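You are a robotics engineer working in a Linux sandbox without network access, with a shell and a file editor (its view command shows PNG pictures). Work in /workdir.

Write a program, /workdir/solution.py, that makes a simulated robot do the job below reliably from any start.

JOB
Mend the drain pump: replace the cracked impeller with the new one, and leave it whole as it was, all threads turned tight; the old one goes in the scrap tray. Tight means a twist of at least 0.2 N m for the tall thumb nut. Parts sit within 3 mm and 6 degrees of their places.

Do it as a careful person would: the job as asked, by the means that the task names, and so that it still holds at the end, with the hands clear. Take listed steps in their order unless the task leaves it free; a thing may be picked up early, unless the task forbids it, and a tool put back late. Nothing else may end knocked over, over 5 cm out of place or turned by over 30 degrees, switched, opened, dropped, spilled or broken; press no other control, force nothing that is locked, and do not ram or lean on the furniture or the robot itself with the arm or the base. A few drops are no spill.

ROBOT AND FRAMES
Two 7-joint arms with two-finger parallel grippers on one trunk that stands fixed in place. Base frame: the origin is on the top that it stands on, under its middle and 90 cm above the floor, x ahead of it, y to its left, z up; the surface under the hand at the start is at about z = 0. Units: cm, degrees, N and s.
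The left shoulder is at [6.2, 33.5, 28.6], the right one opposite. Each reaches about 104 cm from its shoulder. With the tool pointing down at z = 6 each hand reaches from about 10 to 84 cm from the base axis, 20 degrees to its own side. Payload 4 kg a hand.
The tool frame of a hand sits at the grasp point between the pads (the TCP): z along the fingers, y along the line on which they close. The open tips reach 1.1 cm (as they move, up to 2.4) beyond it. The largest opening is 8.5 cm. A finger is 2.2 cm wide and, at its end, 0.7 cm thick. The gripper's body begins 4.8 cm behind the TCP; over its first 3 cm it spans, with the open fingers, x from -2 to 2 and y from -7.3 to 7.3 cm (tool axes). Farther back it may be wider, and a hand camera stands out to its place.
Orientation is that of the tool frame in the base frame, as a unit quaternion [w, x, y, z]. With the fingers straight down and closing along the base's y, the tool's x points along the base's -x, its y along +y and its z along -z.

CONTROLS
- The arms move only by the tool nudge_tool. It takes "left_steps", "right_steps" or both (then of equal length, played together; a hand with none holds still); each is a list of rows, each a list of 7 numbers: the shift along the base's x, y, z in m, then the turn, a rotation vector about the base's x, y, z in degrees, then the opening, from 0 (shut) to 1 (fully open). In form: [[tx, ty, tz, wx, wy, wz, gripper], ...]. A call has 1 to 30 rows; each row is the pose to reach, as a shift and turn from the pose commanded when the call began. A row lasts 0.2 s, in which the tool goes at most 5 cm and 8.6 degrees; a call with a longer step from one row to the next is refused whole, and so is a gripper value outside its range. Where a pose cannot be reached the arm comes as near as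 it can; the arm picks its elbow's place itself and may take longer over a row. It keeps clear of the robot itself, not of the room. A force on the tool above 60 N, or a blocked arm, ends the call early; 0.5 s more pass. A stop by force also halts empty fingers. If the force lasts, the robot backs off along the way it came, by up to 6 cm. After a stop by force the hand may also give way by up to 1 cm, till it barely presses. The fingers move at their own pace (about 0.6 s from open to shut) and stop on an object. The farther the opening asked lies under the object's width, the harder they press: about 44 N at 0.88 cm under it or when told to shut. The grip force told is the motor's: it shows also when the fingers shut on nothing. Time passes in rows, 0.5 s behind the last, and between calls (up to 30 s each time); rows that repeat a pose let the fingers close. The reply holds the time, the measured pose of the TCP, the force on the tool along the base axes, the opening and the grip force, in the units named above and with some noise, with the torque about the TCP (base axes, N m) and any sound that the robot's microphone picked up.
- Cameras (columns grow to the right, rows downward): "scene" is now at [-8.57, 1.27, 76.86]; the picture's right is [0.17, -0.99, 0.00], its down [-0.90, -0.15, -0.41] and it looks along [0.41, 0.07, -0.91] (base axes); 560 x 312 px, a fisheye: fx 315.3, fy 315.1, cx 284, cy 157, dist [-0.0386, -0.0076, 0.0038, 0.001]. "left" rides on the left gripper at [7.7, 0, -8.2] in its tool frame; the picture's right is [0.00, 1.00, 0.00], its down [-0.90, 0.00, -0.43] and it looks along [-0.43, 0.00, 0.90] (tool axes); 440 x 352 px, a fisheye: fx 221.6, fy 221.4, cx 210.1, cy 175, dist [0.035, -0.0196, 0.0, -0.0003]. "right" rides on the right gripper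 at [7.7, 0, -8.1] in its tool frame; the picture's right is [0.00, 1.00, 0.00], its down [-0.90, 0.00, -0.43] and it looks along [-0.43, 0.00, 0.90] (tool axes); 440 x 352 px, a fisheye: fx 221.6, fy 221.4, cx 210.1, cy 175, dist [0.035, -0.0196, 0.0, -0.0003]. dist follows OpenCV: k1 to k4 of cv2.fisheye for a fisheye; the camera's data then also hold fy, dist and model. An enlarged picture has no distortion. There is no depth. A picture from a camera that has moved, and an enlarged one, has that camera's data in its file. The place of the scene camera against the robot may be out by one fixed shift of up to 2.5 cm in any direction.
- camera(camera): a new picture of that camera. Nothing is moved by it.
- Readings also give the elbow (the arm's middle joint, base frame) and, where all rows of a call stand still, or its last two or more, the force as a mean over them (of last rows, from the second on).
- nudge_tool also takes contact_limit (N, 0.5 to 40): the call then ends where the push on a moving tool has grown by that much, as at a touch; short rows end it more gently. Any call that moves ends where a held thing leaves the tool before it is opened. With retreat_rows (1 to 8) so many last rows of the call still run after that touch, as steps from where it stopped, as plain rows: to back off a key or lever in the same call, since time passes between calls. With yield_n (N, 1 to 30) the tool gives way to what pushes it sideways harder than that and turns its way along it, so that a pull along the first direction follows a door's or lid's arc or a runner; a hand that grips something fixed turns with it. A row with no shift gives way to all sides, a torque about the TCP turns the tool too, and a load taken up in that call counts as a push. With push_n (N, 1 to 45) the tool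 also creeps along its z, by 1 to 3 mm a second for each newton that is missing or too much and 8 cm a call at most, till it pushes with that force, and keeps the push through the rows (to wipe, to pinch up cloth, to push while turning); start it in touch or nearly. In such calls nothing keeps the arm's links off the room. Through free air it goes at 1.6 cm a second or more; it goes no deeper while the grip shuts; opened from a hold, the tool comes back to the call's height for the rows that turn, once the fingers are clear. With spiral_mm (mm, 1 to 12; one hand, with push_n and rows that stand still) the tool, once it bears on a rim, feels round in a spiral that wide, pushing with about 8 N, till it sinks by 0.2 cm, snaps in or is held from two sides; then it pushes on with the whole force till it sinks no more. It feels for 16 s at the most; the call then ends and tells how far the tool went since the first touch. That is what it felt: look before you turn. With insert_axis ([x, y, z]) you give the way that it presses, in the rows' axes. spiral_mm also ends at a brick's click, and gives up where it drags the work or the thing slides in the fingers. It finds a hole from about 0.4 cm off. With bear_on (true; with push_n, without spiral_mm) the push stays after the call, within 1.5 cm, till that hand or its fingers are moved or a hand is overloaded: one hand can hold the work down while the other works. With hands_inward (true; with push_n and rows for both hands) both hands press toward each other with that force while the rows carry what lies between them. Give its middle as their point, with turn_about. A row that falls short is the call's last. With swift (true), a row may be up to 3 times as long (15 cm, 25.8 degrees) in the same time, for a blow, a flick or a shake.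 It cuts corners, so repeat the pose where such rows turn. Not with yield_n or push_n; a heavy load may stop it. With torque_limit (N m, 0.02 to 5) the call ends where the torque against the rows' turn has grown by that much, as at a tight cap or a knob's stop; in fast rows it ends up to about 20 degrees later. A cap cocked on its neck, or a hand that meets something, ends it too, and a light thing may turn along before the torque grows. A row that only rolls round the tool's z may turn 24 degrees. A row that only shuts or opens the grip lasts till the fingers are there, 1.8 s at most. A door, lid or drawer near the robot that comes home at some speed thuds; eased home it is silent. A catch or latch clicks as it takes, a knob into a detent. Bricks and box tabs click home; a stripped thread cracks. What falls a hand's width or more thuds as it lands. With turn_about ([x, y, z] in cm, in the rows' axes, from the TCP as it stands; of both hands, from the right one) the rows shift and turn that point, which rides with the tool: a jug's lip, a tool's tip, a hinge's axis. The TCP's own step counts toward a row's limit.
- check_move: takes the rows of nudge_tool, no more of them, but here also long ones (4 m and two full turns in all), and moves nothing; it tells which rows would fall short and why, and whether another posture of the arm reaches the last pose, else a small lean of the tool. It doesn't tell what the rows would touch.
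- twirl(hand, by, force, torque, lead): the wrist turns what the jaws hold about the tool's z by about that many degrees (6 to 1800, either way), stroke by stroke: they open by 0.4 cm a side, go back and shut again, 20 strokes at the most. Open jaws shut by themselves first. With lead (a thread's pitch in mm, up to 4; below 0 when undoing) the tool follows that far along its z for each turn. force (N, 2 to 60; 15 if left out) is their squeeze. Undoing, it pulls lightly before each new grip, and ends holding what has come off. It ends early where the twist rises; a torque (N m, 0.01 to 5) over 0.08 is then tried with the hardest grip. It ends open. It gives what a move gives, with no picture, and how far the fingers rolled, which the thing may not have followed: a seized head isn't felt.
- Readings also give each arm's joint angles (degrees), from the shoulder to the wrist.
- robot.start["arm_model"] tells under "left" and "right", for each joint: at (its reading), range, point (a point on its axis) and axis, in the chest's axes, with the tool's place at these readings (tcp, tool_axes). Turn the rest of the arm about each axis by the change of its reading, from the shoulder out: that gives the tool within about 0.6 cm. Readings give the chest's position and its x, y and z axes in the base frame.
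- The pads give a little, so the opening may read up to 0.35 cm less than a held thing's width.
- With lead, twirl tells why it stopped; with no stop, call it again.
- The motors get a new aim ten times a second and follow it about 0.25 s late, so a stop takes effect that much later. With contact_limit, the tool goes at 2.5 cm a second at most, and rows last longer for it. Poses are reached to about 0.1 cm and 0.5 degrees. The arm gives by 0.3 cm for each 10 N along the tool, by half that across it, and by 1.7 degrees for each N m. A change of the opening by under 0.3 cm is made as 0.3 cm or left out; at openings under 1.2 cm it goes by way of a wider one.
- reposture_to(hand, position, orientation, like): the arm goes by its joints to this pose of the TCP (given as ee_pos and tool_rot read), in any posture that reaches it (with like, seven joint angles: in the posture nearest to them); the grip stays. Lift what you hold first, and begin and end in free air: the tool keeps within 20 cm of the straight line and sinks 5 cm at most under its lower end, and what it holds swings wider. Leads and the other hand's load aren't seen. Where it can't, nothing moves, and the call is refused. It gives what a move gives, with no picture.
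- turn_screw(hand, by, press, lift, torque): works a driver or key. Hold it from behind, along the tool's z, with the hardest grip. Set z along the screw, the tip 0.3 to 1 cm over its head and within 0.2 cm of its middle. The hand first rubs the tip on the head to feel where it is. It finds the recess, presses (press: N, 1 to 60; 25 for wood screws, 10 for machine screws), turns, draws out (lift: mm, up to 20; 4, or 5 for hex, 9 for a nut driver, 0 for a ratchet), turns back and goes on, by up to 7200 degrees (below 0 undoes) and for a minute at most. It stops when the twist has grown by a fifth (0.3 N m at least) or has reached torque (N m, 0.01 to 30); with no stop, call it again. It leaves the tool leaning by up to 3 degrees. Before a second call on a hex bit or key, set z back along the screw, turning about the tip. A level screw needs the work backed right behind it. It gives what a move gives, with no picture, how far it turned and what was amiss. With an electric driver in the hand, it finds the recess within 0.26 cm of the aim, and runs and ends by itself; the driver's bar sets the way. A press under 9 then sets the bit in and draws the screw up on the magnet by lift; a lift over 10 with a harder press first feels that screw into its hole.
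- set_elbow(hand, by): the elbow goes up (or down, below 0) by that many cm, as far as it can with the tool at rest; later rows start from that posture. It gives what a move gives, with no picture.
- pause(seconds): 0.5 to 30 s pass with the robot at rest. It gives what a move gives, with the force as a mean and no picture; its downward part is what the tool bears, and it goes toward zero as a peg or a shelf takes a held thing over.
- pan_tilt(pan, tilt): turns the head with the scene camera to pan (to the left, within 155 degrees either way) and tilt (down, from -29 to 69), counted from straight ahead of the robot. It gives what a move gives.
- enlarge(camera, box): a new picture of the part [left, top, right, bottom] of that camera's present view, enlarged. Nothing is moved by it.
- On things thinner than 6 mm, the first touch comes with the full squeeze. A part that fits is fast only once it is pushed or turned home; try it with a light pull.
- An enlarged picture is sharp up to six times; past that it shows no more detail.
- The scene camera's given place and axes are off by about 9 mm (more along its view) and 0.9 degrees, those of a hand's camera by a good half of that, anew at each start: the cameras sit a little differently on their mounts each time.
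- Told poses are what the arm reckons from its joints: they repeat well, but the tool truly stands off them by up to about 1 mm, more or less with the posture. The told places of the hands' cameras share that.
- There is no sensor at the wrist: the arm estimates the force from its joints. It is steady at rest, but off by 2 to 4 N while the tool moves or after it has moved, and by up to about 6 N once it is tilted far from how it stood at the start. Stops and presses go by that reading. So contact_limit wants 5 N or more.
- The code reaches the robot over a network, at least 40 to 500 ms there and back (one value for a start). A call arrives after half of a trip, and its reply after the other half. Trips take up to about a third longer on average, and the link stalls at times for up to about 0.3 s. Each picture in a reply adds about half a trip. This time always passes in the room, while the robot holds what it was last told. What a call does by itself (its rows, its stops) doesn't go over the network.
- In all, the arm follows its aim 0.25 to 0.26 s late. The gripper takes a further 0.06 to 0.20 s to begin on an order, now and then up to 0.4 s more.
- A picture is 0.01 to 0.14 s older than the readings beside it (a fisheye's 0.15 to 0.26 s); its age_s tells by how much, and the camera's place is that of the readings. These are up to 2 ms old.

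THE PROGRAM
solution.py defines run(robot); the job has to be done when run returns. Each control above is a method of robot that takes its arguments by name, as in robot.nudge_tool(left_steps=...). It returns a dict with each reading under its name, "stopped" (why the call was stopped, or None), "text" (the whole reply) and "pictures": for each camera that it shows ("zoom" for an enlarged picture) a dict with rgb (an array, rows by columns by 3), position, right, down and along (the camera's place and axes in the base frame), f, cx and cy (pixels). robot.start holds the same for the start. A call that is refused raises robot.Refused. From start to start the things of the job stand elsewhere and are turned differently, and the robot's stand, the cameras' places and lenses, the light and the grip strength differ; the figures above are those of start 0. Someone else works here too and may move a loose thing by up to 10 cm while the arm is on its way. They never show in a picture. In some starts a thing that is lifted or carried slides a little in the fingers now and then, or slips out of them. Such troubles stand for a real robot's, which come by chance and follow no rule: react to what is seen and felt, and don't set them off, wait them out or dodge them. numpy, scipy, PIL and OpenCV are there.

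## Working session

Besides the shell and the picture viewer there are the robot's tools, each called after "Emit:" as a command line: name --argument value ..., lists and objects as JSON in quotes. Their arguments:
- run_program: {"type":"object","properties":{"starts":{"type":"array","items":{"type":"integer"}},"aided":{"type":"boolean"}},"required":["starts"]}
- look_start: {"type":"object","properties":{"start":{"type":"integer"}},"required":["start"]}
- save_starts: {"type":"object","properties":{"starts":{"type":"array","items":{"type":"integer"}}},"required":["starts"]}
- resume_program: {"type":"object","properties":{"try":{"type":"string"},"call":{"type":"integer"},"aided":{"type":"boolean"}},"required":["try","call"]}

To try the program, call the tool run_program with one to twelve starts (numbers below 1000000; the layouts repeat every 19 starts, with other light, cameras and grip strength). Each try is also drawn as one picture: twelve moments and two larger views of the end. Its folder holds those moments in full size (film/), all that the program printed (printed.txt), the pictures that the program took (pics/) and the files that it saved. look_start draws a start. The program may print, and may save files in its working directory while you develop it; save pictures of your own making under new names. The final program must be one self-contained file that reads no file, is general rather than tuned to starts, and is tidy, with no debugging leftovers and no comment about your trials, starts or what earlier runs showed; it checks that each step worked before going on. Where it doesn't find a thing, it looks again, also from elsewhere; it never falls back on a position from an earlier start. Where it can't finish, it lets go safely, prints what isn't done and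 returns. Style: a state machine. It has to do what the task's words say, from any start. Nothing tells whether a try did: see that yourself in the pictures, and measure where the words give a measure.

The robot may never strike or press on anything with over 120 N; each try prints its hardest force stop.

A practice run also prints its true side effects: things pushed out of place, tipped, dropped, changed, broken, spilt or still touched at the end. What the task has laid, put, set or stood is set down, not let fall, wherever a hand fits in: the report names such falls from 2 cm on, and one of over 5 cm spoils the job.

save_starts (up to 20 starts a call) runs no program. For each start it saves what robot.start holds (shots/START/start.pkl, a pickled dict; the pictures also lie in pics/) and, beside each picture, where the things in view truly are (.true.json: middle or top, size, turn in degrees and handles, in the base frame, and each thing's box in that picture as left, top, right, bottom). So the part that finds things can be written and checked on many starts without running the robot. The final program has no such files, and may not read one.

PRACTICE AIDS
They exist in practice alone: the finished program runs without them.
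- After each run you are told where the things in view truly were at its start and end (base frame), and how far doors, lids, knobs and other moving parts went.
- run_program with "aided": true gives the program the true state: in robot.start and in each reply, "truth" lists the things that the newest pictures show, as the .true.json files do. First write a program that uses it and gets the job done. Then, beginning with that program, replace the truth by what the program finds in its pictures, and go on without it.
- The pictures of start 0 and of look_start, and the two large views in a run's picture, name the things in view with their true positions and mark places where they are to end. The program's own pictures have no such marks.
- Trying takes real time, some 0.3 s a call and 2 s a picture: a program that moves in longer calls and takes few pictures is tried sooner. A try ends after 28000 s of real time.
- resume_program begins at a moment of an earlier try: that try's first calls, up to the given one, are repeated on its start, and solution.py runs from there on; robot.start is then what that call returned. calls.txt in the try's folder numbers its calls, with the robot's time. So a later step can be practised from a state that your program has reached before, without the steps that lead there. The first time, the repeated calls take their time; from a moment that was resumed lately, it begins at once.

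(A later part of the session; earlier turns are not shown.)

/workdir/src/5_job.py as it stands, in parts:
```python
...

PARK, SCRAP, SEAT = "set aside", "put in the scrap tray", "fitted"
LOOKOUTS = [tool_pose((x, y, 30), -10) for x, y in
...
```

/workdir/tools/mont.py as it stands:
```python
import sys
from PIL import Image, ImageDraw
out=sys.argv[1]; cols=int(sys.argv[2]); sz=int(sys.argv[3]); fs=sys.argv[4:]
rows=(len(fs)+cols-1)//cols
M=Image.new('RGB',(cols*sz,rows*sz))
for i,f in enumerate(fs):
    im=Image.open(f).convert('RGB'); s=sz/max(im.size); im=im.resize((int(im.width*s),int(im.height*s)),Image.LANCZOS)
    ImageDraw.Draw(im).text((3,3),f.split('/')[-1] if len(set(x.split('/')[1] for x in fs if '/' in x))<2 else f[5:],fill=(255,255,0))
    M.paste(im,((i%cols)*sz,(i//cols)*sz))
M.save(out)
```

```bash
cd /workdir && grep '^==' runs/009_start5/log.txt | sed 's/goal .* tries/tr/; s/thumb //; s/set aside/P/; s/fitted/S/; s/put in the scrap tray/T/; s/== //' | awk '{printf "%s; ", $0} END{print ""}' | sed 's/ call /#/g' | fold -w 4000; python3 tools/mont.py v/m1.png 2 560 runs/009_start10/film/00*.png runs/009_start10/film/02*.png
```

```text
survey [nut 1 P] tr 0 t 0#0; calibrate [nut 1 P] tr 0 t 10#6; review [nut 1 P] tr 0 t 36#14; approach [nut 1 P] tr 0 t 46#21; grip [nut 1 P] tr 1 t 60#24; unscrew [nut 1 P] tr 1 t 65#27; lift [nut 1 P] tr 1 t 183#67; carry [nut 1 P] tr 1 t 185#68; set_down [nut 1 P] tr 1 t 189#72; approach [nut 2 P] tr 0 t 208#82; grip [nut 2 P] tr 1 t 214#86; unscrew [nut 2 P] tr 1 t 222#90; recover [nut 2 P] tr 1 t 254#100; review [nut 2 P] tr 1 t 271#110; approach [nut 2 P] tr 1 t 282#120; grip [nut 2 P] tr 2 t 291#123; unscrew [nut 2 P] tr 2 t 298#127; lift [nut 2 P] tr 2 t 398#169; carry [nut 2 P] tr 2 t 400#170; set_down [nut 2 P]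 tr 2 t 404#174; approach [nut 3 P] tr 0 t 423#184; grip [nut 3 P] tr 1 t 430#188; unscrew [nut 3 P] tr 1 t 438#192; recover [nut 3 P] tr 1 t 516#217; review [nut 3 P] tr 1 t 521#224; approach [nut 3 P] tr 1 t 548#241; grip [nut 3 P] tr 2 t 556#244; unscrew [nut 3 P] tr 2 t 562#248; lift [nut 3 P] tr 2 t 613#268; carry [nut 3 P] tr 2 t 615#269; set_down [nut 3 P] tr 2 t 618#273; approach [housing P] tr 0 t 636#282; grip [housing P] tr 1 t 639#285; lift [housing P] tr 1 t 648#290; carry [housing P] tr 1 t 650#291; set_down [housing P] tr 1 t 655#295; approach [shaft cap P] tr 0 t 671#304; grip [shaft cap P] tr 1 t 675#307; lift [shaft cap P] tr 1 t 682#311; carry [shaft cap P] tr 1 t 684#312; set_down [shaft cap P] tr 1 t 687#316; approach [cracked impeller T] tr 0 t 713#329; grip [cracked impeller T] tr 1 t 720#333; lift [cracked impeller T] tr 1 t 729#338; carry [cracked impeller T] tr 1 t 732#339; review [cracked impeller T] tr 2 t 736#343; carry [cracked impeller T] tr 2 t 760#360; set_down [cracked impeller T] tr 2 t 766#363; approach [new impeller S] tr 0 t 783#372; grip [new impeller S] tr 1 t 787#375; lift [new impeller S] tr 1 t 799#381; carry [new impeller S] tr 1 t 801#382; insert [new impeller S] tr 1 t 807#387; confirm [new impeller S] tr 1 t 822#394; approach [shaft cap S] tr 0 t 825#398; grip [shaft cap S] tr 1 t 828#401; lift [shaft cap S] tr 1 t 839#406; carry [shaft cap S] tr 1 t 841#407; insert [shaft cap S] tr 1 t 845#412; press [shaft cap S] tr 1 t 856#418; confirm [shaft cap S] tr 1 t 858#420; approach [housing S] tr 0 t 862#424; grip [housing S] tr 1 t 865#427; lift [housing S] tr 1 t 875#432; carry [housing S] tr 1 t 877#433; insert [housing S] tr 1 t 882#438; confirm [housing S] tr 1 t 898#446; approach [nut 3 S] tr 0 t 901#450; grip [nut 3 S] tr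 1 t 905#453; lift [nut 3 S] tr 1 t 917#459; carry [nut 3 S] tr 1 t 919#460; insert [nut 3 S] tr 1 t 923#465; screw [nut 3 S] tr 1 t 938#473; tighten [nut 3 S] tr 1 t 1013#498; screw [nut 3 S] tr 2 t 1039#501; tighten [nut 3 S] tr 2 t 1068#510; screw [nut 3 S] tr 3 t 1096#513; tighten [nut 3 S] tr 3 t 1106#517; confirm [nut 3 S] tr 3 t 1122#520; approach [nut 2 S] tr 0 t 1125#524; grip [nut 2 S] tr 1 t 1128#527; lift [nut 2 S] tr 1 t 1140#533; carry [nut 2 S] tr 1 t 1142#534; insert [nut 2 S] tr 1 t 1147#539; screw [nut 2 S] tr 1 t 1163#548; tighten [nut 2 S] tr 1 t 1278#588; confirm [nut 2 S] tr 1 t 1292#591; approach [nut 1 S] tr 0 t 1295#595; grip [nut 1 S] tr 1 t 1298#598; lift [nut 1 S] tr 1 t 1309#603; carry [nut 1 S] tr 1 t 1311#604; insert [nut 1 S] tr 1 t 1316#609; screw [nut 1 S] tr 1 t 1331#617; tighten [nut 1 S] tr 1 t 1367#629; screw [nut 1 S] tr 2 t 1395#632; tighten [nut 1 S] tr 2 t 1404#636; screw [nut 1 S] tr 3 t 1430#639; tighten [nut 1 S] tr 3 t 1449#645; screw [nut 1 S] tr 4 t 1477#648; tighten [nut 1 S] tr 4 t 1487#652; confirm [nut 1 S] tr 4 t 1503#655; inspect [] tr 0 t 1505#659; review [] tr 0 t 1505#659; approach [cracked impeller T] tr 2 t 1520#673; grip [cracked impeller T] tr 3 t 1527#675; lift [cracked impeller T] tr 3 t 1540#681; carry [cracked impeller T] tr 3 t 1542#682; set_down [cracked impeller T] tr 3 t 1549#686; approach [cracked impeller T] tr 3 t 1568#696; grip [cracked impeller T] tr 4 t 1571#699; lift [cracked impeller T] tr 4 t 1582#704; carry [cracked impeller T] tr 4 t 1585#705; set_down [cracked impelle
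r T] tr 4 t 1588#709; approach [cracked impeller T] tr 4 t 1606#718; grip [cracked impeller T] tr 5 t 1609#721; lift [cracked impeller T] tr 5 t 1621#726; carry [cracked impeller T] tr 5 t 1624#727; set_down [cracked impeller T] tr 5 t 1627#731; approach [cracked impeller T] tr 5 t 1646#741; grip [cracked impeller T] tr 6 t 1649#744; lift [cracked impeller T] tr 6 t 1661#749; carry [cracked impeller T] tr 6 t 1663#750; set_down [cracked impeller T] tr 6 t 1667#754; approach [cracked impeller T] tr 6 t 1685#763; grip [cracked impeller T] tr 7 t 1687#766; lift [cracked impeller T] tr 7 t 1699#771; carry [cracked impeller T] tr 7 t 1702#772; set_down [cracked impeller T] tr 7 t 1705#776; approach [cracked impeller T] tr 7 t 1723#785; grip [cracked impeller T] tr 8 t 1726#788; lift [cracked impeller T] tr 8 t 1738#793; carry [cracked impeller T] tr 8 t 1740#794; set_down [cracked impeller T] tr 8 t 1744#798; approach [cracked impeller T] tr 8 t 1762#807; grip [cracked impeller T] tr 9 t 1764#810; lift [cracked impeller T] tr 9 t 1776#815; carry [cracked impeller T] tr 9 t 1778#816; set_down [cracked impeller T] tr 9 t 1782#820; approach [cracked impeller T] tr 9 t 1800#829; grip [cracked impeller T] tr 10 t 1802#832; review [cracked impeller T] tr 10 t 1811#835; approach [cracked impeller T] tr 10 t 1832#851; grip [cracked impeller T] tr 11 t 1839#853; lift [cracked impeller T] tr 11 t 1851#859; carry [cracked impeller T] tr 11 t 1854#860; review [cracked impeller T] tr 12 t 1860#864; carry [cracked impeller T] tr 12 t 1871#873; set_down [cracked impeller T] tr 12 t 1876#876; inspect [] tr 0 t 1895#886; review [] tr 0 t 1895#886; 
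```

```bash
cd /workdir && grep -n 'tray\|cracked' runs/009_start5/log.txt | grep '#' | cut -c1-215 | head -24; echo; awk '/== approach \[new imp/{f=1} /== screw/{f=0} f' runs/009_start5/log.txt | awk '/== insert/{f=1} /== approach/{f=0} f' | cut -c1-250 | head -64
```

```text
16:  #10 recognise scrap tray True 0.59/210 0.57/202 0.57/202 0.34/212 0.15/197 0.16/197 0.18/198 at [23.98 30.15  2.3 ] yaw -0.4 tilt 0.0 | err [ 0.48  0.15 -0.  ] true yaw 0 tilt 0 cpu 1.3
119:  #27 see scrap tray False 0.53/212 at [23.98 30.15  2.3 ] yaw -0.4 tilt 0.0 | err [ 0.48  0.15 -0.  ] true yaw 0 tilt 0 cpu 0.1
126:  #32 recognise scrap tray True 0.60/207 0.19/208 0.35/208 0.30/204 0.33/208 0.15/199 0.16/204 at [23.76 29.95  2.3 ] yaw -0.2 tilt 0.0 | err [ 0.26 -0.05  0.  ] true yaw 0 tilt 0 cpu 1.2
243:  #45 see scrap tray False 0.55/212 at [23.76 29.95  2.3 ] yaw -0.2 tilt 0.0 | err [ 0.26 -0.05  0.  ] true yaw 0 tilt 0 cpu 0.1
252:  #52 recognise scrap tray False 0.54/207 0.39/199 0.39/198 0.17/200 0.21/205 0.17/206 0.14/199 none cpu 1.4
254:  #54 recognise scrap tray True 0.58/211 0.53/202 0.53/202 0.37/212 0.23/212 0.14/197 0.18/197 at [24.   30.19  2.3 ] yaw -0.4 tilt 0.0 | err [ 0.5   0.19 -0.  ] true yaw 0 tilt 0 cpu 1.4
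378:  #76 see_load cracked impeller True 0.95/544 0.95/543 0.95/543 at [24.12 30.25 12.02] yaw -22.4 tilt 0.3 | err [-0.08  0.05  0.02] true yaw -22 tilt 1 inhand [0.05 0.09 2.59] turn [-0.23 -0.11  1.97] planned [0
379:  #77 see scrap tray False 0.47/146 at [24.   30.19  2.3 ] yaw -0.4 tilt 0.0 | err [ 0.5   0.19 -0.  ] true yaw 0 tilt 0 cpu 0.1
382:  #78 see scrap tray False 0.51/212 at [24.   30.19  2.3 ] yaw -0.4 tilt 0.0 | err [ 0.5   0.19 -0.  ] true yaw 0 tilt 0 cpu 0.1
393:  #87 recognise scrap tray False 0.54/207 0.18/157 0.34/208 0.17/200 0.21/205 0.12/199 0.14/204 none cpu 1.5
395:  #89 recognise scrap tray True 0.59/212 0.54/202 0.54/202 0.26/212 0.14/197 0.17/197 0.15/198 at [23.98 30.2   2.3 ] yaw -0.3 tilt 0.0 | err [ 0.48  0.2  -0.  ] true yaw 0 tilt 0 cpu 1.3
398:  #90 see_load cracked impeller True 0.95/544 0.95/543 0.95/543 at [23.95 30.22 12.  ] yaw -20.6 tilt 0.2 | err [-0.05  0.12  0.  ] true yaw -20 tilt 0 inhand [0.05 0.09 2.59] turn [-0.23 -0.11  1.96] planned [0
399:  #91 see scrap tray True 0.63/141 at [23.91 30.1   2.3 ] yaw 0.3 tilt 0.0 | err [ 0.41  0.1  -0.  ] true yaw 0 tilt 0 cpu 0.1
410:  #92 see cracked impeller True 0.95/740 at [24.   30.15  2.2 ] yaw -19.7 tilt 0.0 | err [ 0.    0.15 -0.  ] true yaw -19 tilt 0 cpu 0.1
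760:  #153 see cracked impeller True 0.93/813 at [24.25 30.18  2.2 ] yaw -19.5 tilt 0.0 | err [ 0.25 -0.02 -0.  ] true yaw -19 tilt 0 cpu 0.2
761:  #154 see scrap tray False 0.55/211 at [23.91 30.1   2.3 ] yaw 0.3 tilt 0.0 | err [ 0.41 -0.   -0.  ] true yaw 0 tilt 0 cpu 0.1
764:  #157 recognise scrap tray False 0.37/209 0.39/183 0.39/195 0.14/200 0.13/189 0.16/208 0.10/203 none cpu 1.2
766:  #159 recognise scrap tray False 0.18/212 0.35/210 0.37/210 0.15/204 0.13/204 0.13/196 0.12/197 none cpu 1.3
768:  #161 recognise scrap tray False 0.47/206 0.31/206 0.32/206 0.52/205 0.33/207 0.17/192 0.10/192 none cpu 1.3
769:  #162 recognise scrap tray True 0.51/122 0.51/116 0.59/122 0.59/122 0.59/121 0.60/111 0.49/123 at [26.25 61.4   1.4 ] yaw -83.2 tilt 0.0 | err [ 2.75 31.3  -0.9 ] true yaw 0 tilt 0 cpu 1.2
772:  #163 see cracked impeller True 0.62/814 at [24.06 30.2   2.2 ] yaw -19.7 tilt 0.0 | err [ 0.06  0.   -0.  ] true yaw -19 tilt 0 cpu 0.2
778:  #164 see cracked impeller True 0.56/627 at [23.88 30.25  2.2 ] yaw -19.7 tilt 0.0 | err [-0.12  0.05 -0.  ] true yaw -19 tilt 0 cpu 0.1
786:  #165 see_load cracked impeller True 0.95/541 0.96/546 0.96/546 at [25.62 -3.46 15.78] yaw -39.8 tilt 0.3 | err [-0.08  0.14 -0.02] true yaw -40 tilt 0 inhand [0.   0.09 2.57] turn [ 0.11 -0.02 -0.34] planned [
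798:  #167 see cracked impeller True 0.91/809 at [25.61 -3.62  1.8 ] yaw -40.0 tilt 0.0 | err [ 0.11 -0.02 -0.  ] true yaw -40 tilt 0 cpu 0.2

== insert [new impeller fitted] goal fitted tries 1 t 807 call 387
   .388 t811 2r [-0.27  0.09  0.  ] [-0.1  0.5  0.1] g3.5  -> p[28.17, 11.36, 13.61] F[-0.6, 1.6, 0.9] Tz0.07 w4.68 J7 15 J3 -56
   .389 t812 3r [-0.07 -0.01 -0.68] [ 0.2 -0.2  0.1] g3.5 {'contact_limit': 6} -> p[28.15, 11.34, 12.91] F[0.3, 0.7, 0.2] Tz0.08 w4.68 J7 14 J3 -56
  #99 see_load new impeller True 0.76/451 0.77/452 0.77/452 at [28.3  11.18 11.31] yaw -4.5 tilt 0.3 | err [-0.    0.18  0.01] true yaw -4 tilt 0 inhand [0.14 0.1  2.54] turn [-0.61 -0.09  0.08] planned [0.19 0.   2.56] cpu 0.5
  #100 see pump True 0.93/264 at [28.32 11.14  5.4 ] yaw -4.4 tilt 0.0 | err [ 0.02  0.14 -0.  ] true yaw -4 tilt 0 cpu 0.1
   .392 t815 2r [ 0.04 -0.04 -0.01] [-0.3 -0.   0. ] g3.5  -> p[28.13, 11.38, 12.92] F[-0.4, 0.1, -0.7] Tz0.1 w4.68 J7 14 J3 -56
   .393 t820 21r [-0.   0.  -3.1] [ 0.2 -0.3  0. ] g3.5 {'contact_limit': 6} -> p[28.16, 11.29, 9.82] F[-1.3, 1.0, 1.0] Tz0.08 w4.68 J7 13 J3 -54
   .394 t822 3r [-0.    0.   -0.29] [ 0. -0.  0.] g3.5 {'contact_limit': 6} -> p[28.18, 11.32, 9.8] F[-1.5, 0.9, 4.4] Tz0.07 w4.68 J7 13 J3 -54
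== confirm [new impeller fitted] goal fitted tries 1 t 822 call 394
   .395 t823 1r [0. 0. 0.] [0. 0. 0.] g6.2  -> p[28.16, 11.31, 9.79] F[-1.2, 2.0, 0.7] Tz0.05 w6.16 J7 13 J3 -54
   .396 t825 3r [0.  0.  4.5] [ 0.  0. -0.] g6.2  -> p[28.15, 11.34, 14.09] F[0.0, 0.5, 0.7] Tz0.0 w6.16 J7 15 J3 -55
  #101 see pump True 0.83/555 at [28.3  11.12  5.4 ] yaw -4.3 tilt 0.0 | err [ 0.    0.12 -0.  ] true yaw -4 tilt 0 cpu 0.1
  #102 see_seated new impeller True 0.90/606 at [28.29 11.16  8.25] yaw -4.1 tilt 0.0 | err [-0.01  0.16  0.05] true yaw -4 tilt 0 cpu 0.2
  confirm ['0.90/606'] at [28.3  11.12  8.2 ] yaw -4.3 tilt 0.0 | err [ 0.    0.12 -0.  ] true yaw -4 tilt 0
== insert [shaft cap fitted] goal fitted tries 1 t 845 call 412
   .413 t848 2r [-0.13 -0.1   0.  ] [ 0.2 -0.1  0.2] g0.4  -> p[28.27, 10.99, 13.75] F[1.1, -1.0, 0.4] Tz0.0 w1.6 J7 52 J3 -68
   .414 t850 3r [-0.04  0.03 -0.68] [-0.3  0.2 -0.3] g0.4 {'contact_limit': 6} -> p[28.18, 11.01, 13.11] F[0.9, 0.5, 1.4] Tz0.16 w1.6 J7 51 J3 -67
  #109 see_load shaft cap True 0.75/58 0.73/58 0.73/58 at [28.23 11.08 11.2 ] yaw -144.5 tilt 0.2 | err [ 0.03  0.08 -0.1 ] true yaw 216 tilt 1 inhand [-0.03  0.1   2.67] turn [0.08 0.22 0.02] planned [ 0.   -0.    2.66] cpu 0.2
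  #110 see pump True 0.91/385 at [28.28 11.09  5.4 ] yaw -4.2 tilt 0.0 | err [-0.02  0.09 -0.  ] true yaw -4 tilt 0 cpu 0.2
   .417 t852 2r [ 0.04  0.   -0.06] [ 0.1 -0.1  0.3] g0.4  -> p[28.18, 10.99, 13.0] F[-1.1, -0.7, 1.4] Tz0.16 w1.6 J7 51 J3 -67
   .418 t856 12r [ 0.02  0.02 -1.53] [ 0.1 -0.  -0.3] g0.4 {'contact_limit': 6} -> p[28.24, 11.04, 11.82] F[0.4, 0.3, 6.2] Tz0.09 w1.6 J7 50 J3 -66
== press [shaft cap fitted] goal fitted tries 1 t 856 call 418
   .419 t857 3r [-0.  -0.  -0.2] [0. 0. 0.] g0.4  -> p[28.29, 11.02, 11.74] F[1.2, -1.6, 9.4] Tz0.07 w1.6 J7 50 J3 -66 heard: snap
   .420 t858 3r [0.   0.   0.12] [0. 0. 0.] g0.4  -> p[28.3, 11.02, 11.74] F[0.9, -0.6, 7.6] Tz0.07 w1.6 J7 50 J3 -66
== confirm [shaft cap fitted] goal fitted tries 1 t 858 call 420
   .421 t860 1r [0. 0. 0.] [0. 0. 0.] g3.2  -> p[28.28, 11.02, 11.73] F[0.6, 1.4, 1.2] Tz0.09 w3.24 J7 50 J3 -66
   .422 t862 3r [0.  0.  4.5] [-0. -0. -0.] g3.2  -> p[28.25, 11.04, 15.93] F[-0.4, 0.9, 0.0] Tz-0.06 w3.24 J7 52 J3 -68
  #111 see pump True 0.86/562 at [28.31 11.07  5.4 ] yaw -4.4 tilt 0.0 | err [ 0.01  0.07 -0.  ] true yaw -4 tilt 0 cpu 0.2
  #112 see_seated shaft cap True 0.85/144 at [28.37 11.06  9.79] yaw -4.4 tilt 0.0 | err [ 0.07  0.06 -0.11] true yaw 217 tilt 0 cpu 0.1
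  confirm ['0.85/144'] at [28.31 11.07  9.85] yaw -4.4 tilt 0.0 | err [ 0.01  0.07 -0.05] true yaw 217 tilt 0
== insert [housing fitted] goal fitted tries 1 t 882 call 438
   .439 t887 6r [ 0.01 -0.06 -2.24] [-0.1  0.3 -0.2] g1.8 {'contact_limit': 6} -> p[28.44, 11.01, 16.12] F[1.0, 1.7, -0.2] Tz0.1 w2.96 J7 53 J3 -69
  #119 see_load housing True 0.83/290 0.84/293 0.83/294 at [28.33 11.13 12.91] yaw -4.1 tilt 0.3 | err [-0.17  0.13  0.01] true yaw -4 tilt 0 inhand [0.07 0.1  6.54] turn [-0.34 -0.24 -0.44] planned [0.   0.   6.59] cpu 0.4
  #120 see pump True 0.92/105 at [28.33 11.08  5.4 ] yaw -4.6 tilt 0.0 | err [ 0.03  0.08 -0.  ] true yaw -4 tilt 0 cpu 0.2
   .442 t890 2r [-0.03 -0.03 -0.01] [-0.3 -0.2 -0.4] g1.8  -> p[28.39, 10.93, 16.13] F[-0.4, 2.4, 0.0] Tz0.0 w2.96 J7 53 J3 -68
   .443 t895 20r [-0.    0.05 -2.79] [ 0.4  0.1 -0. ] g1.8 {'contact_limit': 6} -> p[28.41, 11.03, 13.65] F[-0.9, 1.2, -0.1] Tz0.2 w2.96 J7 52 J3 -67 stopped in row 20 (right hand): the force on the tool changed by as much as was asked; the commanded
   .444 t896 1r [0. 0. 0.] [0. 0. 0.] g1.8  -> p[28.41, 11.03, 13.65] F[-0.8, 1.2, -0.3] Tz0.19 w2.96 J7 52 J3 -67
   .445 t897 4r [-0.02 -0.05 -0.31] [-0.2 -0.1 -0. ] g1.8 {'contact_limit': 6} -> p[28.41, 11.03, 13.65] F[-0.7, 1.5, -0.3] Tz0.15 w2.96 J7 52 J3 -67 stopped in row 4 (right hand): the force on the tool changed by as much as was asked; the commanded 
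   .446 t898 1r [0. 0. 0.] [0. 0. 0.] g1.8  -> p[28.41, 11.03, 13.65] F[-0.8, 1.3, 0.0] Tz0.16 w2.96 J7 52 J3 -67
== confirm [housing fitted] goal fitted tries 1 t 898 call 446
   .447 t900 1r [0. 0. 0.] [0. 0. 0.] g4.6  -> p[28.41, 11.03, 13.64] F[-0.6, 1.4, -0.3] Tz0.15 w4.64 J7 52 J3 -67
   .448 t901 3r [0.  0.  4.5] [-0. -0.  0.] g4.6  -> p[28.39, 11.01, 18.15] F[-0.8, 0.6, 0.1] Tz-0.02 w4.64 J7 54 J3 -69
  #121 see pump True 0.72/394 at [28.36 11.12  5.4 ] yaw -4.8 tilt 0.0 | err [ 0.06  0.12 -0.  ] true yaw -4 tilt 0 cpu 0.2
  #122 see_seated housing True 0.83/347 at [28.33 11.14 10.51] yaw -4.7 tilt 0.0 | err [-0.07  0.14  0.11] true yaw -5 tilt 0 cpu 0.2
  confirm ['0.83/347'] at [28.36 11.12 10.4 ] yaw -4.8 tilt 0.0 | err [-0.04  0.12 -0.  ] true yaw -5 tilt 0
== insert [thumb nut 3 fitted] goal fitted tries 1 t 923 call 465
   .466 t929 12r [-0.01 -0.13 -5.25] [-0.3 -0.   0.2] g1.3 {'contact_limit': 6} -> p[25.72, 6.28, 14.78] F[-0.6, 1.3, 0.0] Tz0.17 w2.44 J7 47 J3 -69
  #129 see_load thumb nut 3 True 0.82/148 0.84/147 0.76/153 at [25.71  6.38 11.94] yaw -26.1 tilt 0.1 | err [-0.09  0.08  0.04] true yaw 168 tilt 1 inhand [0.   0.07 5.18] turn [ 0.11 -0.02  0.09] planned [0.   0.   5.18] cpu 0.3
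  #130 see pump True 0.98/66 at [28.38 11.09  5.4 ] yaw -5.2 tilt 0.0 | err [ 0.08  0.09 -0.  ] true yaw -4 tilt 0 cpu 0.2
   .469 t932 2r [-0.02  0.04  0.01] [ 0.2 -0.2 -0.1] g1.3  -> p[25.71, 6.28, 14.78] F[-0.1, 0.6, -1.4] Tz0.11 w2.44 J7 47 J3 -69
   .470 t935 17r [-0.07  0.07 -2.3 ] [-0.   0.5 -0.1] g1.3 {'contact_limit': 6} -> p[25.62, 6.31, 13.38] F[-1.8, 1.2, -1.1] Tz0.24 w2.4 J7 46 J3 -68 stopped in row 13 (right hand): the force on the tool changed by as much as was asked; the commanded 
   .471 t936 1r [0. 0. 0.] [0. 0. 0.] g1.3  -> p[25.62, 6.32, 13.38] F[-2.8, -1.1, -0.6] Tz0.23 w2.4 J7 46 J3 -68
   .472 t937 8r [ 0.02  0.03 -0.9 ] [-0.1  0.  -0.1] g1.3 {'contact_limit': 6} -> p[25.62, 6.31, 13.38] F[-1.9, 1.0, -1.1] Tz0.25 w2.4 J7 46 J3 -68 stopped in row 4 (right hand): the force on the tool changed by as much as was asked; the commanded po
   .473 t938 1r [0. 0. 0.] [0. 0. 0.] g1.3  -> p[25.62, 6.32, 13.38] F[-2.8, -1.1, -0.6] Tz0.23 w2.4 J7 46 J3 -68
```

```bash
cd /workdir && awk '/== screw \[thumb nut 3/{f=1} /== approach \[thumb nut 2 fit/{f=0} f' runs/009_start5/log.txt | grep -v ' 1r \[0. 0. 0.\]' | sed 's/the commanded pose is now the measured one//; s/(the readings are from after the stop)//' | cut -c1-400 | sed -n '1,8p;16,50p'; grep twirl runs/009_start5/log.txt | cut -c1-400 | tail -5; grep -n 'see_seated' runs/009_start5/log.txt | cut -c1-200
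```

```text
== screw [thumb nut 3 fitted] goal fitted tries 1 t 938 call 473
   .475 t941 4r [0.03 0.02 0.02] [-0.2  0.1  0. ] g3.5  -> p[25.66, 6.41, 13.39] F[-1.6, 1.0, 1.1] Tz0.11 w3.48 J7 46 J3 -68
   .476 t945 11r [ 0.    0.   -0.05] [  0.5   0.6 180. ] g1.3 {'torque_limit': 0.2} -> p[25.71, 6.29, 13.37] F[0.0, -5.3, -0.5] Tz0.01 w2.4 J7 -47 J3 67
   .478 t951 11r [-0.02  0.05  0.  ] [  -0.1    0.4 -179.7] g3.5  -> p[25.77, 6.49, 13.34] F[-1.9, 1.3, 0.9] Tz-0.03 w3.48 J7 46 J3 -68
   .479 t956 11r [ 0.    0.   -0.05] [ -0.3  -1.4 179.6] g1.3 {'torque_limit': 0.2} -> p[25.64, 6.31, 13.31] F[-1.8, -3.9, 0.3] Tz0.16 w2.4 J7 -47 J3 67
   .481 t961 11r [0.06 0.08 0.06] [  -0.1    0.2 -179.7] g3.5  -> p[25.79, 6.56, 13.37] F[-0.7, 0.7, -0.3] Tz0.04 w3.48 J7 46 J3 -68
   .482 t966 11r [ 0.    0.   -0.05] [  0.1   0.4 179.6] g1.3 {'torque_limit': 0.2} -> p[25.66, 6.31, 13.33] F[-1.7, -3.2, 1.1] Tz0.04 w2.4 J7 -47 J3 67
   .484 t971 11r [0.07 0.12 0.05] [  -0.1    0.4 -179.8] g3.5  -> p[25.87, 6.67, 13.33] F[0.0, 0.6, 0.9] Tz0.09 w3.48 J7 46 J3 -68
   .496 t1010 11r [-0.05  0.38  0.14] [  2.4   1.6 179.8] g3.5  -> p[25.89, 7.13, 13.41] F[-8.7, -12.4, 2.4] Tz-0.24 w3.68 J7 46 J3 -67
   .497 t1012 11r [ 0.    0.   -0.05] [  -1.3   -2.3 -179. ] g1.3 {'torque_limit': 0.2} -> p[26.33, 7.19, 13.43] F[-0.5, 2.3, 1.9] Tz0.02 w2.4 J7 15 J3 -22 stopped in row 6 (right hand): the torque grew by the amount asked; 
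== tighten [thumb nut 3 fitted] goal fitted tries 1 t 1013 call 498
   .500 t1016 4r [-0.01  0.01 -0.05] [ 1.2 -0.6 16.9] g3.5  -> p[26.38, 7.19, 13.38] F[0.6, 0.4, -0.2] Tz0.14 w3.48 J7 22 J3 -36
   .501 t1039 twirl {'hand': 'right', 'by': 360, 'torque': 0.3, 'lead': 1.0} -> p[26.29, 6.59, 13.32] F[-0.4, 0.6, -1.0] Tz0.01 w3.72 J7 -125 J3 14 fingers rolled: 360.0 strokes: 3
== screw [thumb nut 3 fitted] goal fitted tries 2 t 1039 call 501
   .503 t1045 13r [-0.62 -0.17  0.06] [   0.2   -0.4 -135.1] g3.5  -> p[25.64, 6.41, 13.4] F[1.1, 2.5, 1.9] Tz0.01 w3.44 J7 38 J3 -80
   .504 t1050 11r [ 0.    0.   -0.05] [   0.3   -0.4 -179.7] g1.3 {'torque_limit': 0.2} -> p[25.97, 5.98, 13.36] F[3.9, -8.0, 1.5] Tz0.11 w2.48 J7 -56 J3 53
   .506 t1055 11r [-0.16  0.23  0.02] [ -0.9   0.  179.7] g3.5  -> p[25.59, 6.64, 13.38] F[-0.7, 3.7, -0.2] Tz0.06 w3.52 J7 38 J3 -80
   .507 t1059 11r [ 0.    0.   -0.05] [   1.    -0.2 -179.4] g1.3 {'torque_limit': 0.2} -> p[25.61, 6.17, 13.3] F[1.4, -7.8, 1.8] Tz-0.08 w2.48 J7 -57 J3 53
   .509 t1064 11r [0.   0.23 0.08] [ -0.3   0.4 179.9] g3.5  -> p[25.59, 6.83, 13.53] F[-2.1, -3.0, 4.0] Tz0.02 w3.56 J7 39 J3 -80
   .510 t1068 11r [ 0.    0.   -0.05] [  0.1   0.4 179.5] g1.3 {'torque_limit': 0.2} -> p[25.6, 6.21, 13.53] F[0.5, -11.0, 9.5] Tz0.12 w2.4 J7 -57 J3 53
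== tighten [thumb nut 3 fitted] goal fitted tries 2 t 1068 call 510
   .512 t1073 9r [ 0.    0.03 -0.14] [  0.2   0.8 134.5] g3.5  -> p[25.55, 6.89, 13.19] F[0.1, 0.7, 0.1] Tz0.0 w3.48 J7 12 J3 -50
   .513 t1096 twirl {'hand': 'right', 'by': 360, 'torque': 0.3, 'lead': 1.0} -> p[25.5, 6.26, 13.13] F[1.2, 1.7, 1.0] Tz-0.01 w3.6 J7 -126 J3 15 fingers rolled: 360.0 strokes: 3
== screw [thumb nut 3 fitted] goal fitted tries 3 t 1096 call 513
   .515 t1102 13r [0.17 0.16 0.25] [  -0.4   -0.6 -134.5] g3.5  -> p[25.65, 6.41, 13.36] F[-0.9, -0.6, 0.8] Tz0.15 w3.6 J7 40 J3 -78
   .516 t1105 11r [ 0.    0.   -0.05] [ -0.2  -0.7 180. ] g1.3 {'torque_limit': 0.2} -> p[25.61, 6.26, 13.36] F[-0.6, -0.7, 2.2] Tz-0.2 w2.4 J7 -38 J3 31 stopped in row 10 (right hand): the torque grew by the amount asked; 
== tighten [thumb nut 3 fitted] goal fitted tries 3 t 1106 call 517
   .519 t1110 8r [0.   0.   0.02] [  0.3  -0.5 103.1] g3.5  -> p[25.63, 6.27, 13.4] F[0.8, 1.2, 0.6] Tz0.04 w3.48 J7 12 J3 -52
   .520 t1122 twirl {'hand': 'right', 'by': 360, 'torque': 0.3, 'lead': 1.0} -> p[25.44, 6.14, 13.38] F[-0.6, 0.5, 0.7] Tz0.04 w3.68 J7 12 J3 -51 fingers rolled: 1.0 strokes: 2 stopped: the twist at the wrist rose to the torque asked for
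== confirm [thumb nut 3 fitted] goal fitted tries 3 t 1122 call 520
   .522 t1125 3r [0.  0.  4.5] [0. 0. 0.] g3.5  -> p[25.44, 6.19, 17.9] F[-0.1, -0.1, 0.5] Tz-0.04 w3.4 J7 15 J3 -54
  #131 see pump True 0.88/160 at [28.4  10.76  5.4 ] yaw -8.8 tilt 0.0 | err [-0.    0.06 -0.  ] true yaw -9 tilt 0 cpu 0.1
  #132 see_seated thumb nut 3 True 0.92/234 at [25.42  6.29  9.92] yaw -123.8 tilt 0.0 | err [0.02 0.09 0.02] true yaw 147 tilt 0 cpu 0.1
  confirm ['0.92/234'] at [25.39  6.27  9.9 ] yaw -123.8 tilt 0.0 | err [-0.01  0.07 -0.  ] true yaw 147 tilt 0
   .591 t1292 twirl {'hand': 'right', 'by': 360, 'torque': 0.3, 'lead': 1.0} -> p[26.86, 15.89, 13.38] F[0.7, 0.2, 0.6] Tz-0.06 w3.6 J7 26 J3 -26 fingers rolled: 2.0 strokes: 2 stopped: the twist at the wrist rose to the torque asked for
   .632 t1395 twirl {'hand': 'right', 'by': 360, 'torque': 0.3, 'lead': 1.0} -> p[33.88, 9.94, 13.41] F[1.8, 0.4, -1.2] Tz-0.05 w3.6 J7 -119 J3 25 fingers rolled: 360.0 strokes: 3
   .639 t1430 twirl {'hand': 'right', 'by': 360, 'torque': 0.3, 'lead': 1.0} -> p[33.85, 9.98, 13.35] F[-0.3, 2.2, 0.3] Tz-0.01 w3.6 J7 -120 J3 25 fingers rolled: 360.0 strokes: 3
   .648 t1477 twirl {'hand': 'right', 'by': 360, 'torque': 0.3, 'lead': 1.0} -> p[33.89, 9.79, 13.34] F[1.0, -1.2, 0.8] Tz0.08 w3.72 J7 -120 J3 26 fingers rolled: 360.0 strokes: 3
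   .655 t1503 twirl {'hand': 'right', 'by': 360, 'torque': 0.3, 'lead': 1.0} -> p[33.83, 10.06, 13.41] F[-0.6, 1.6, -0.2] Tz0.04 w3.68 J7 18 J3 -43 fingers rolled: 1.0 strokes: 2 stopped: the twist at the wrist rose to the torque asked for
111:  #21 see_seated thumb nut 2 False 0.34/55 at [26.46 15.89 10.04] yaw 114.4 tilt 0.0 | err [-0.14 -0.11 -0.06] true yaw -7 tilt 0 cpu 0.1
116:  #26 see_seated thumb nut 2 True 0.67/160 at [26.5  15.86 10.9 ] yaw 114.4 tilt 0.0 | err [-0.1  -0.14  0.8 ] true yaw -7 tilt 0 cpu 0.1
238:  #41 see_seated thumb nut 3 False 0.29/169 at [26.41  6.24 10.58] yaw -116.6 tilt 0.0 | err [ 0.71 -0.16  0.28] true yaw -16 tilt 0 cpu 0.1
256:  #55 see_seated thumb nut 3 True 0.82/164 at [25.82  6.45 10.37] yaw -119.4 tilt 0.0 | err [0.12 0.05 0.07] true yaw -16 tilt 0 cpu 0.1
442:  #102 see_seated new impeller True 0.90/606 at [28.29 11.16  8.25] yaw -4.1 tilt 0.0 | err [-0.01  0.16  0.05] true yaw -4 tilt 0 cpu 0.2
476:  #112 see_seated shaft cap True 0.85/144 at [28.37 11.06  9.79] yaw -4.4 tilt 0.0 | err [ 0.07  0.06 -0.11] true yaw 217 tilt 0 cpu 0.1
509:  #122 see_seated housing True 0.83/347 at [28.33 11.14 10.51] yaw -4.7 tilt 0.0 | err [-0.07  0.14  0.11] true yaw -5 tilt 0 cpu 0.2
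596:  #132 see_seated thumb nut 3 True 0.92/234 at [25.42  6.29  9.92] yaw -123.8 tilt 0.0 | err [0.02 0.09 0.02] true yaw 147 tilt 0 cpu 0.1
676:  #142 see_seated thumb nut 2 True 0.88/191 at [26.84 16.04  9.95] yaw 106.5 tilt 0.0 | err [0.04 0.14 0.05] true yaw 152 tilt 0 cpu 0.1
755:  #152 see_seated thumb nut 1 True 0.90/224 at [33.94  9.84  9.96] yaw -9.8 tilt 0.0 | err [0.04 0.14 0.06] true yaw 147 tilt 0 cpu 0.1
```

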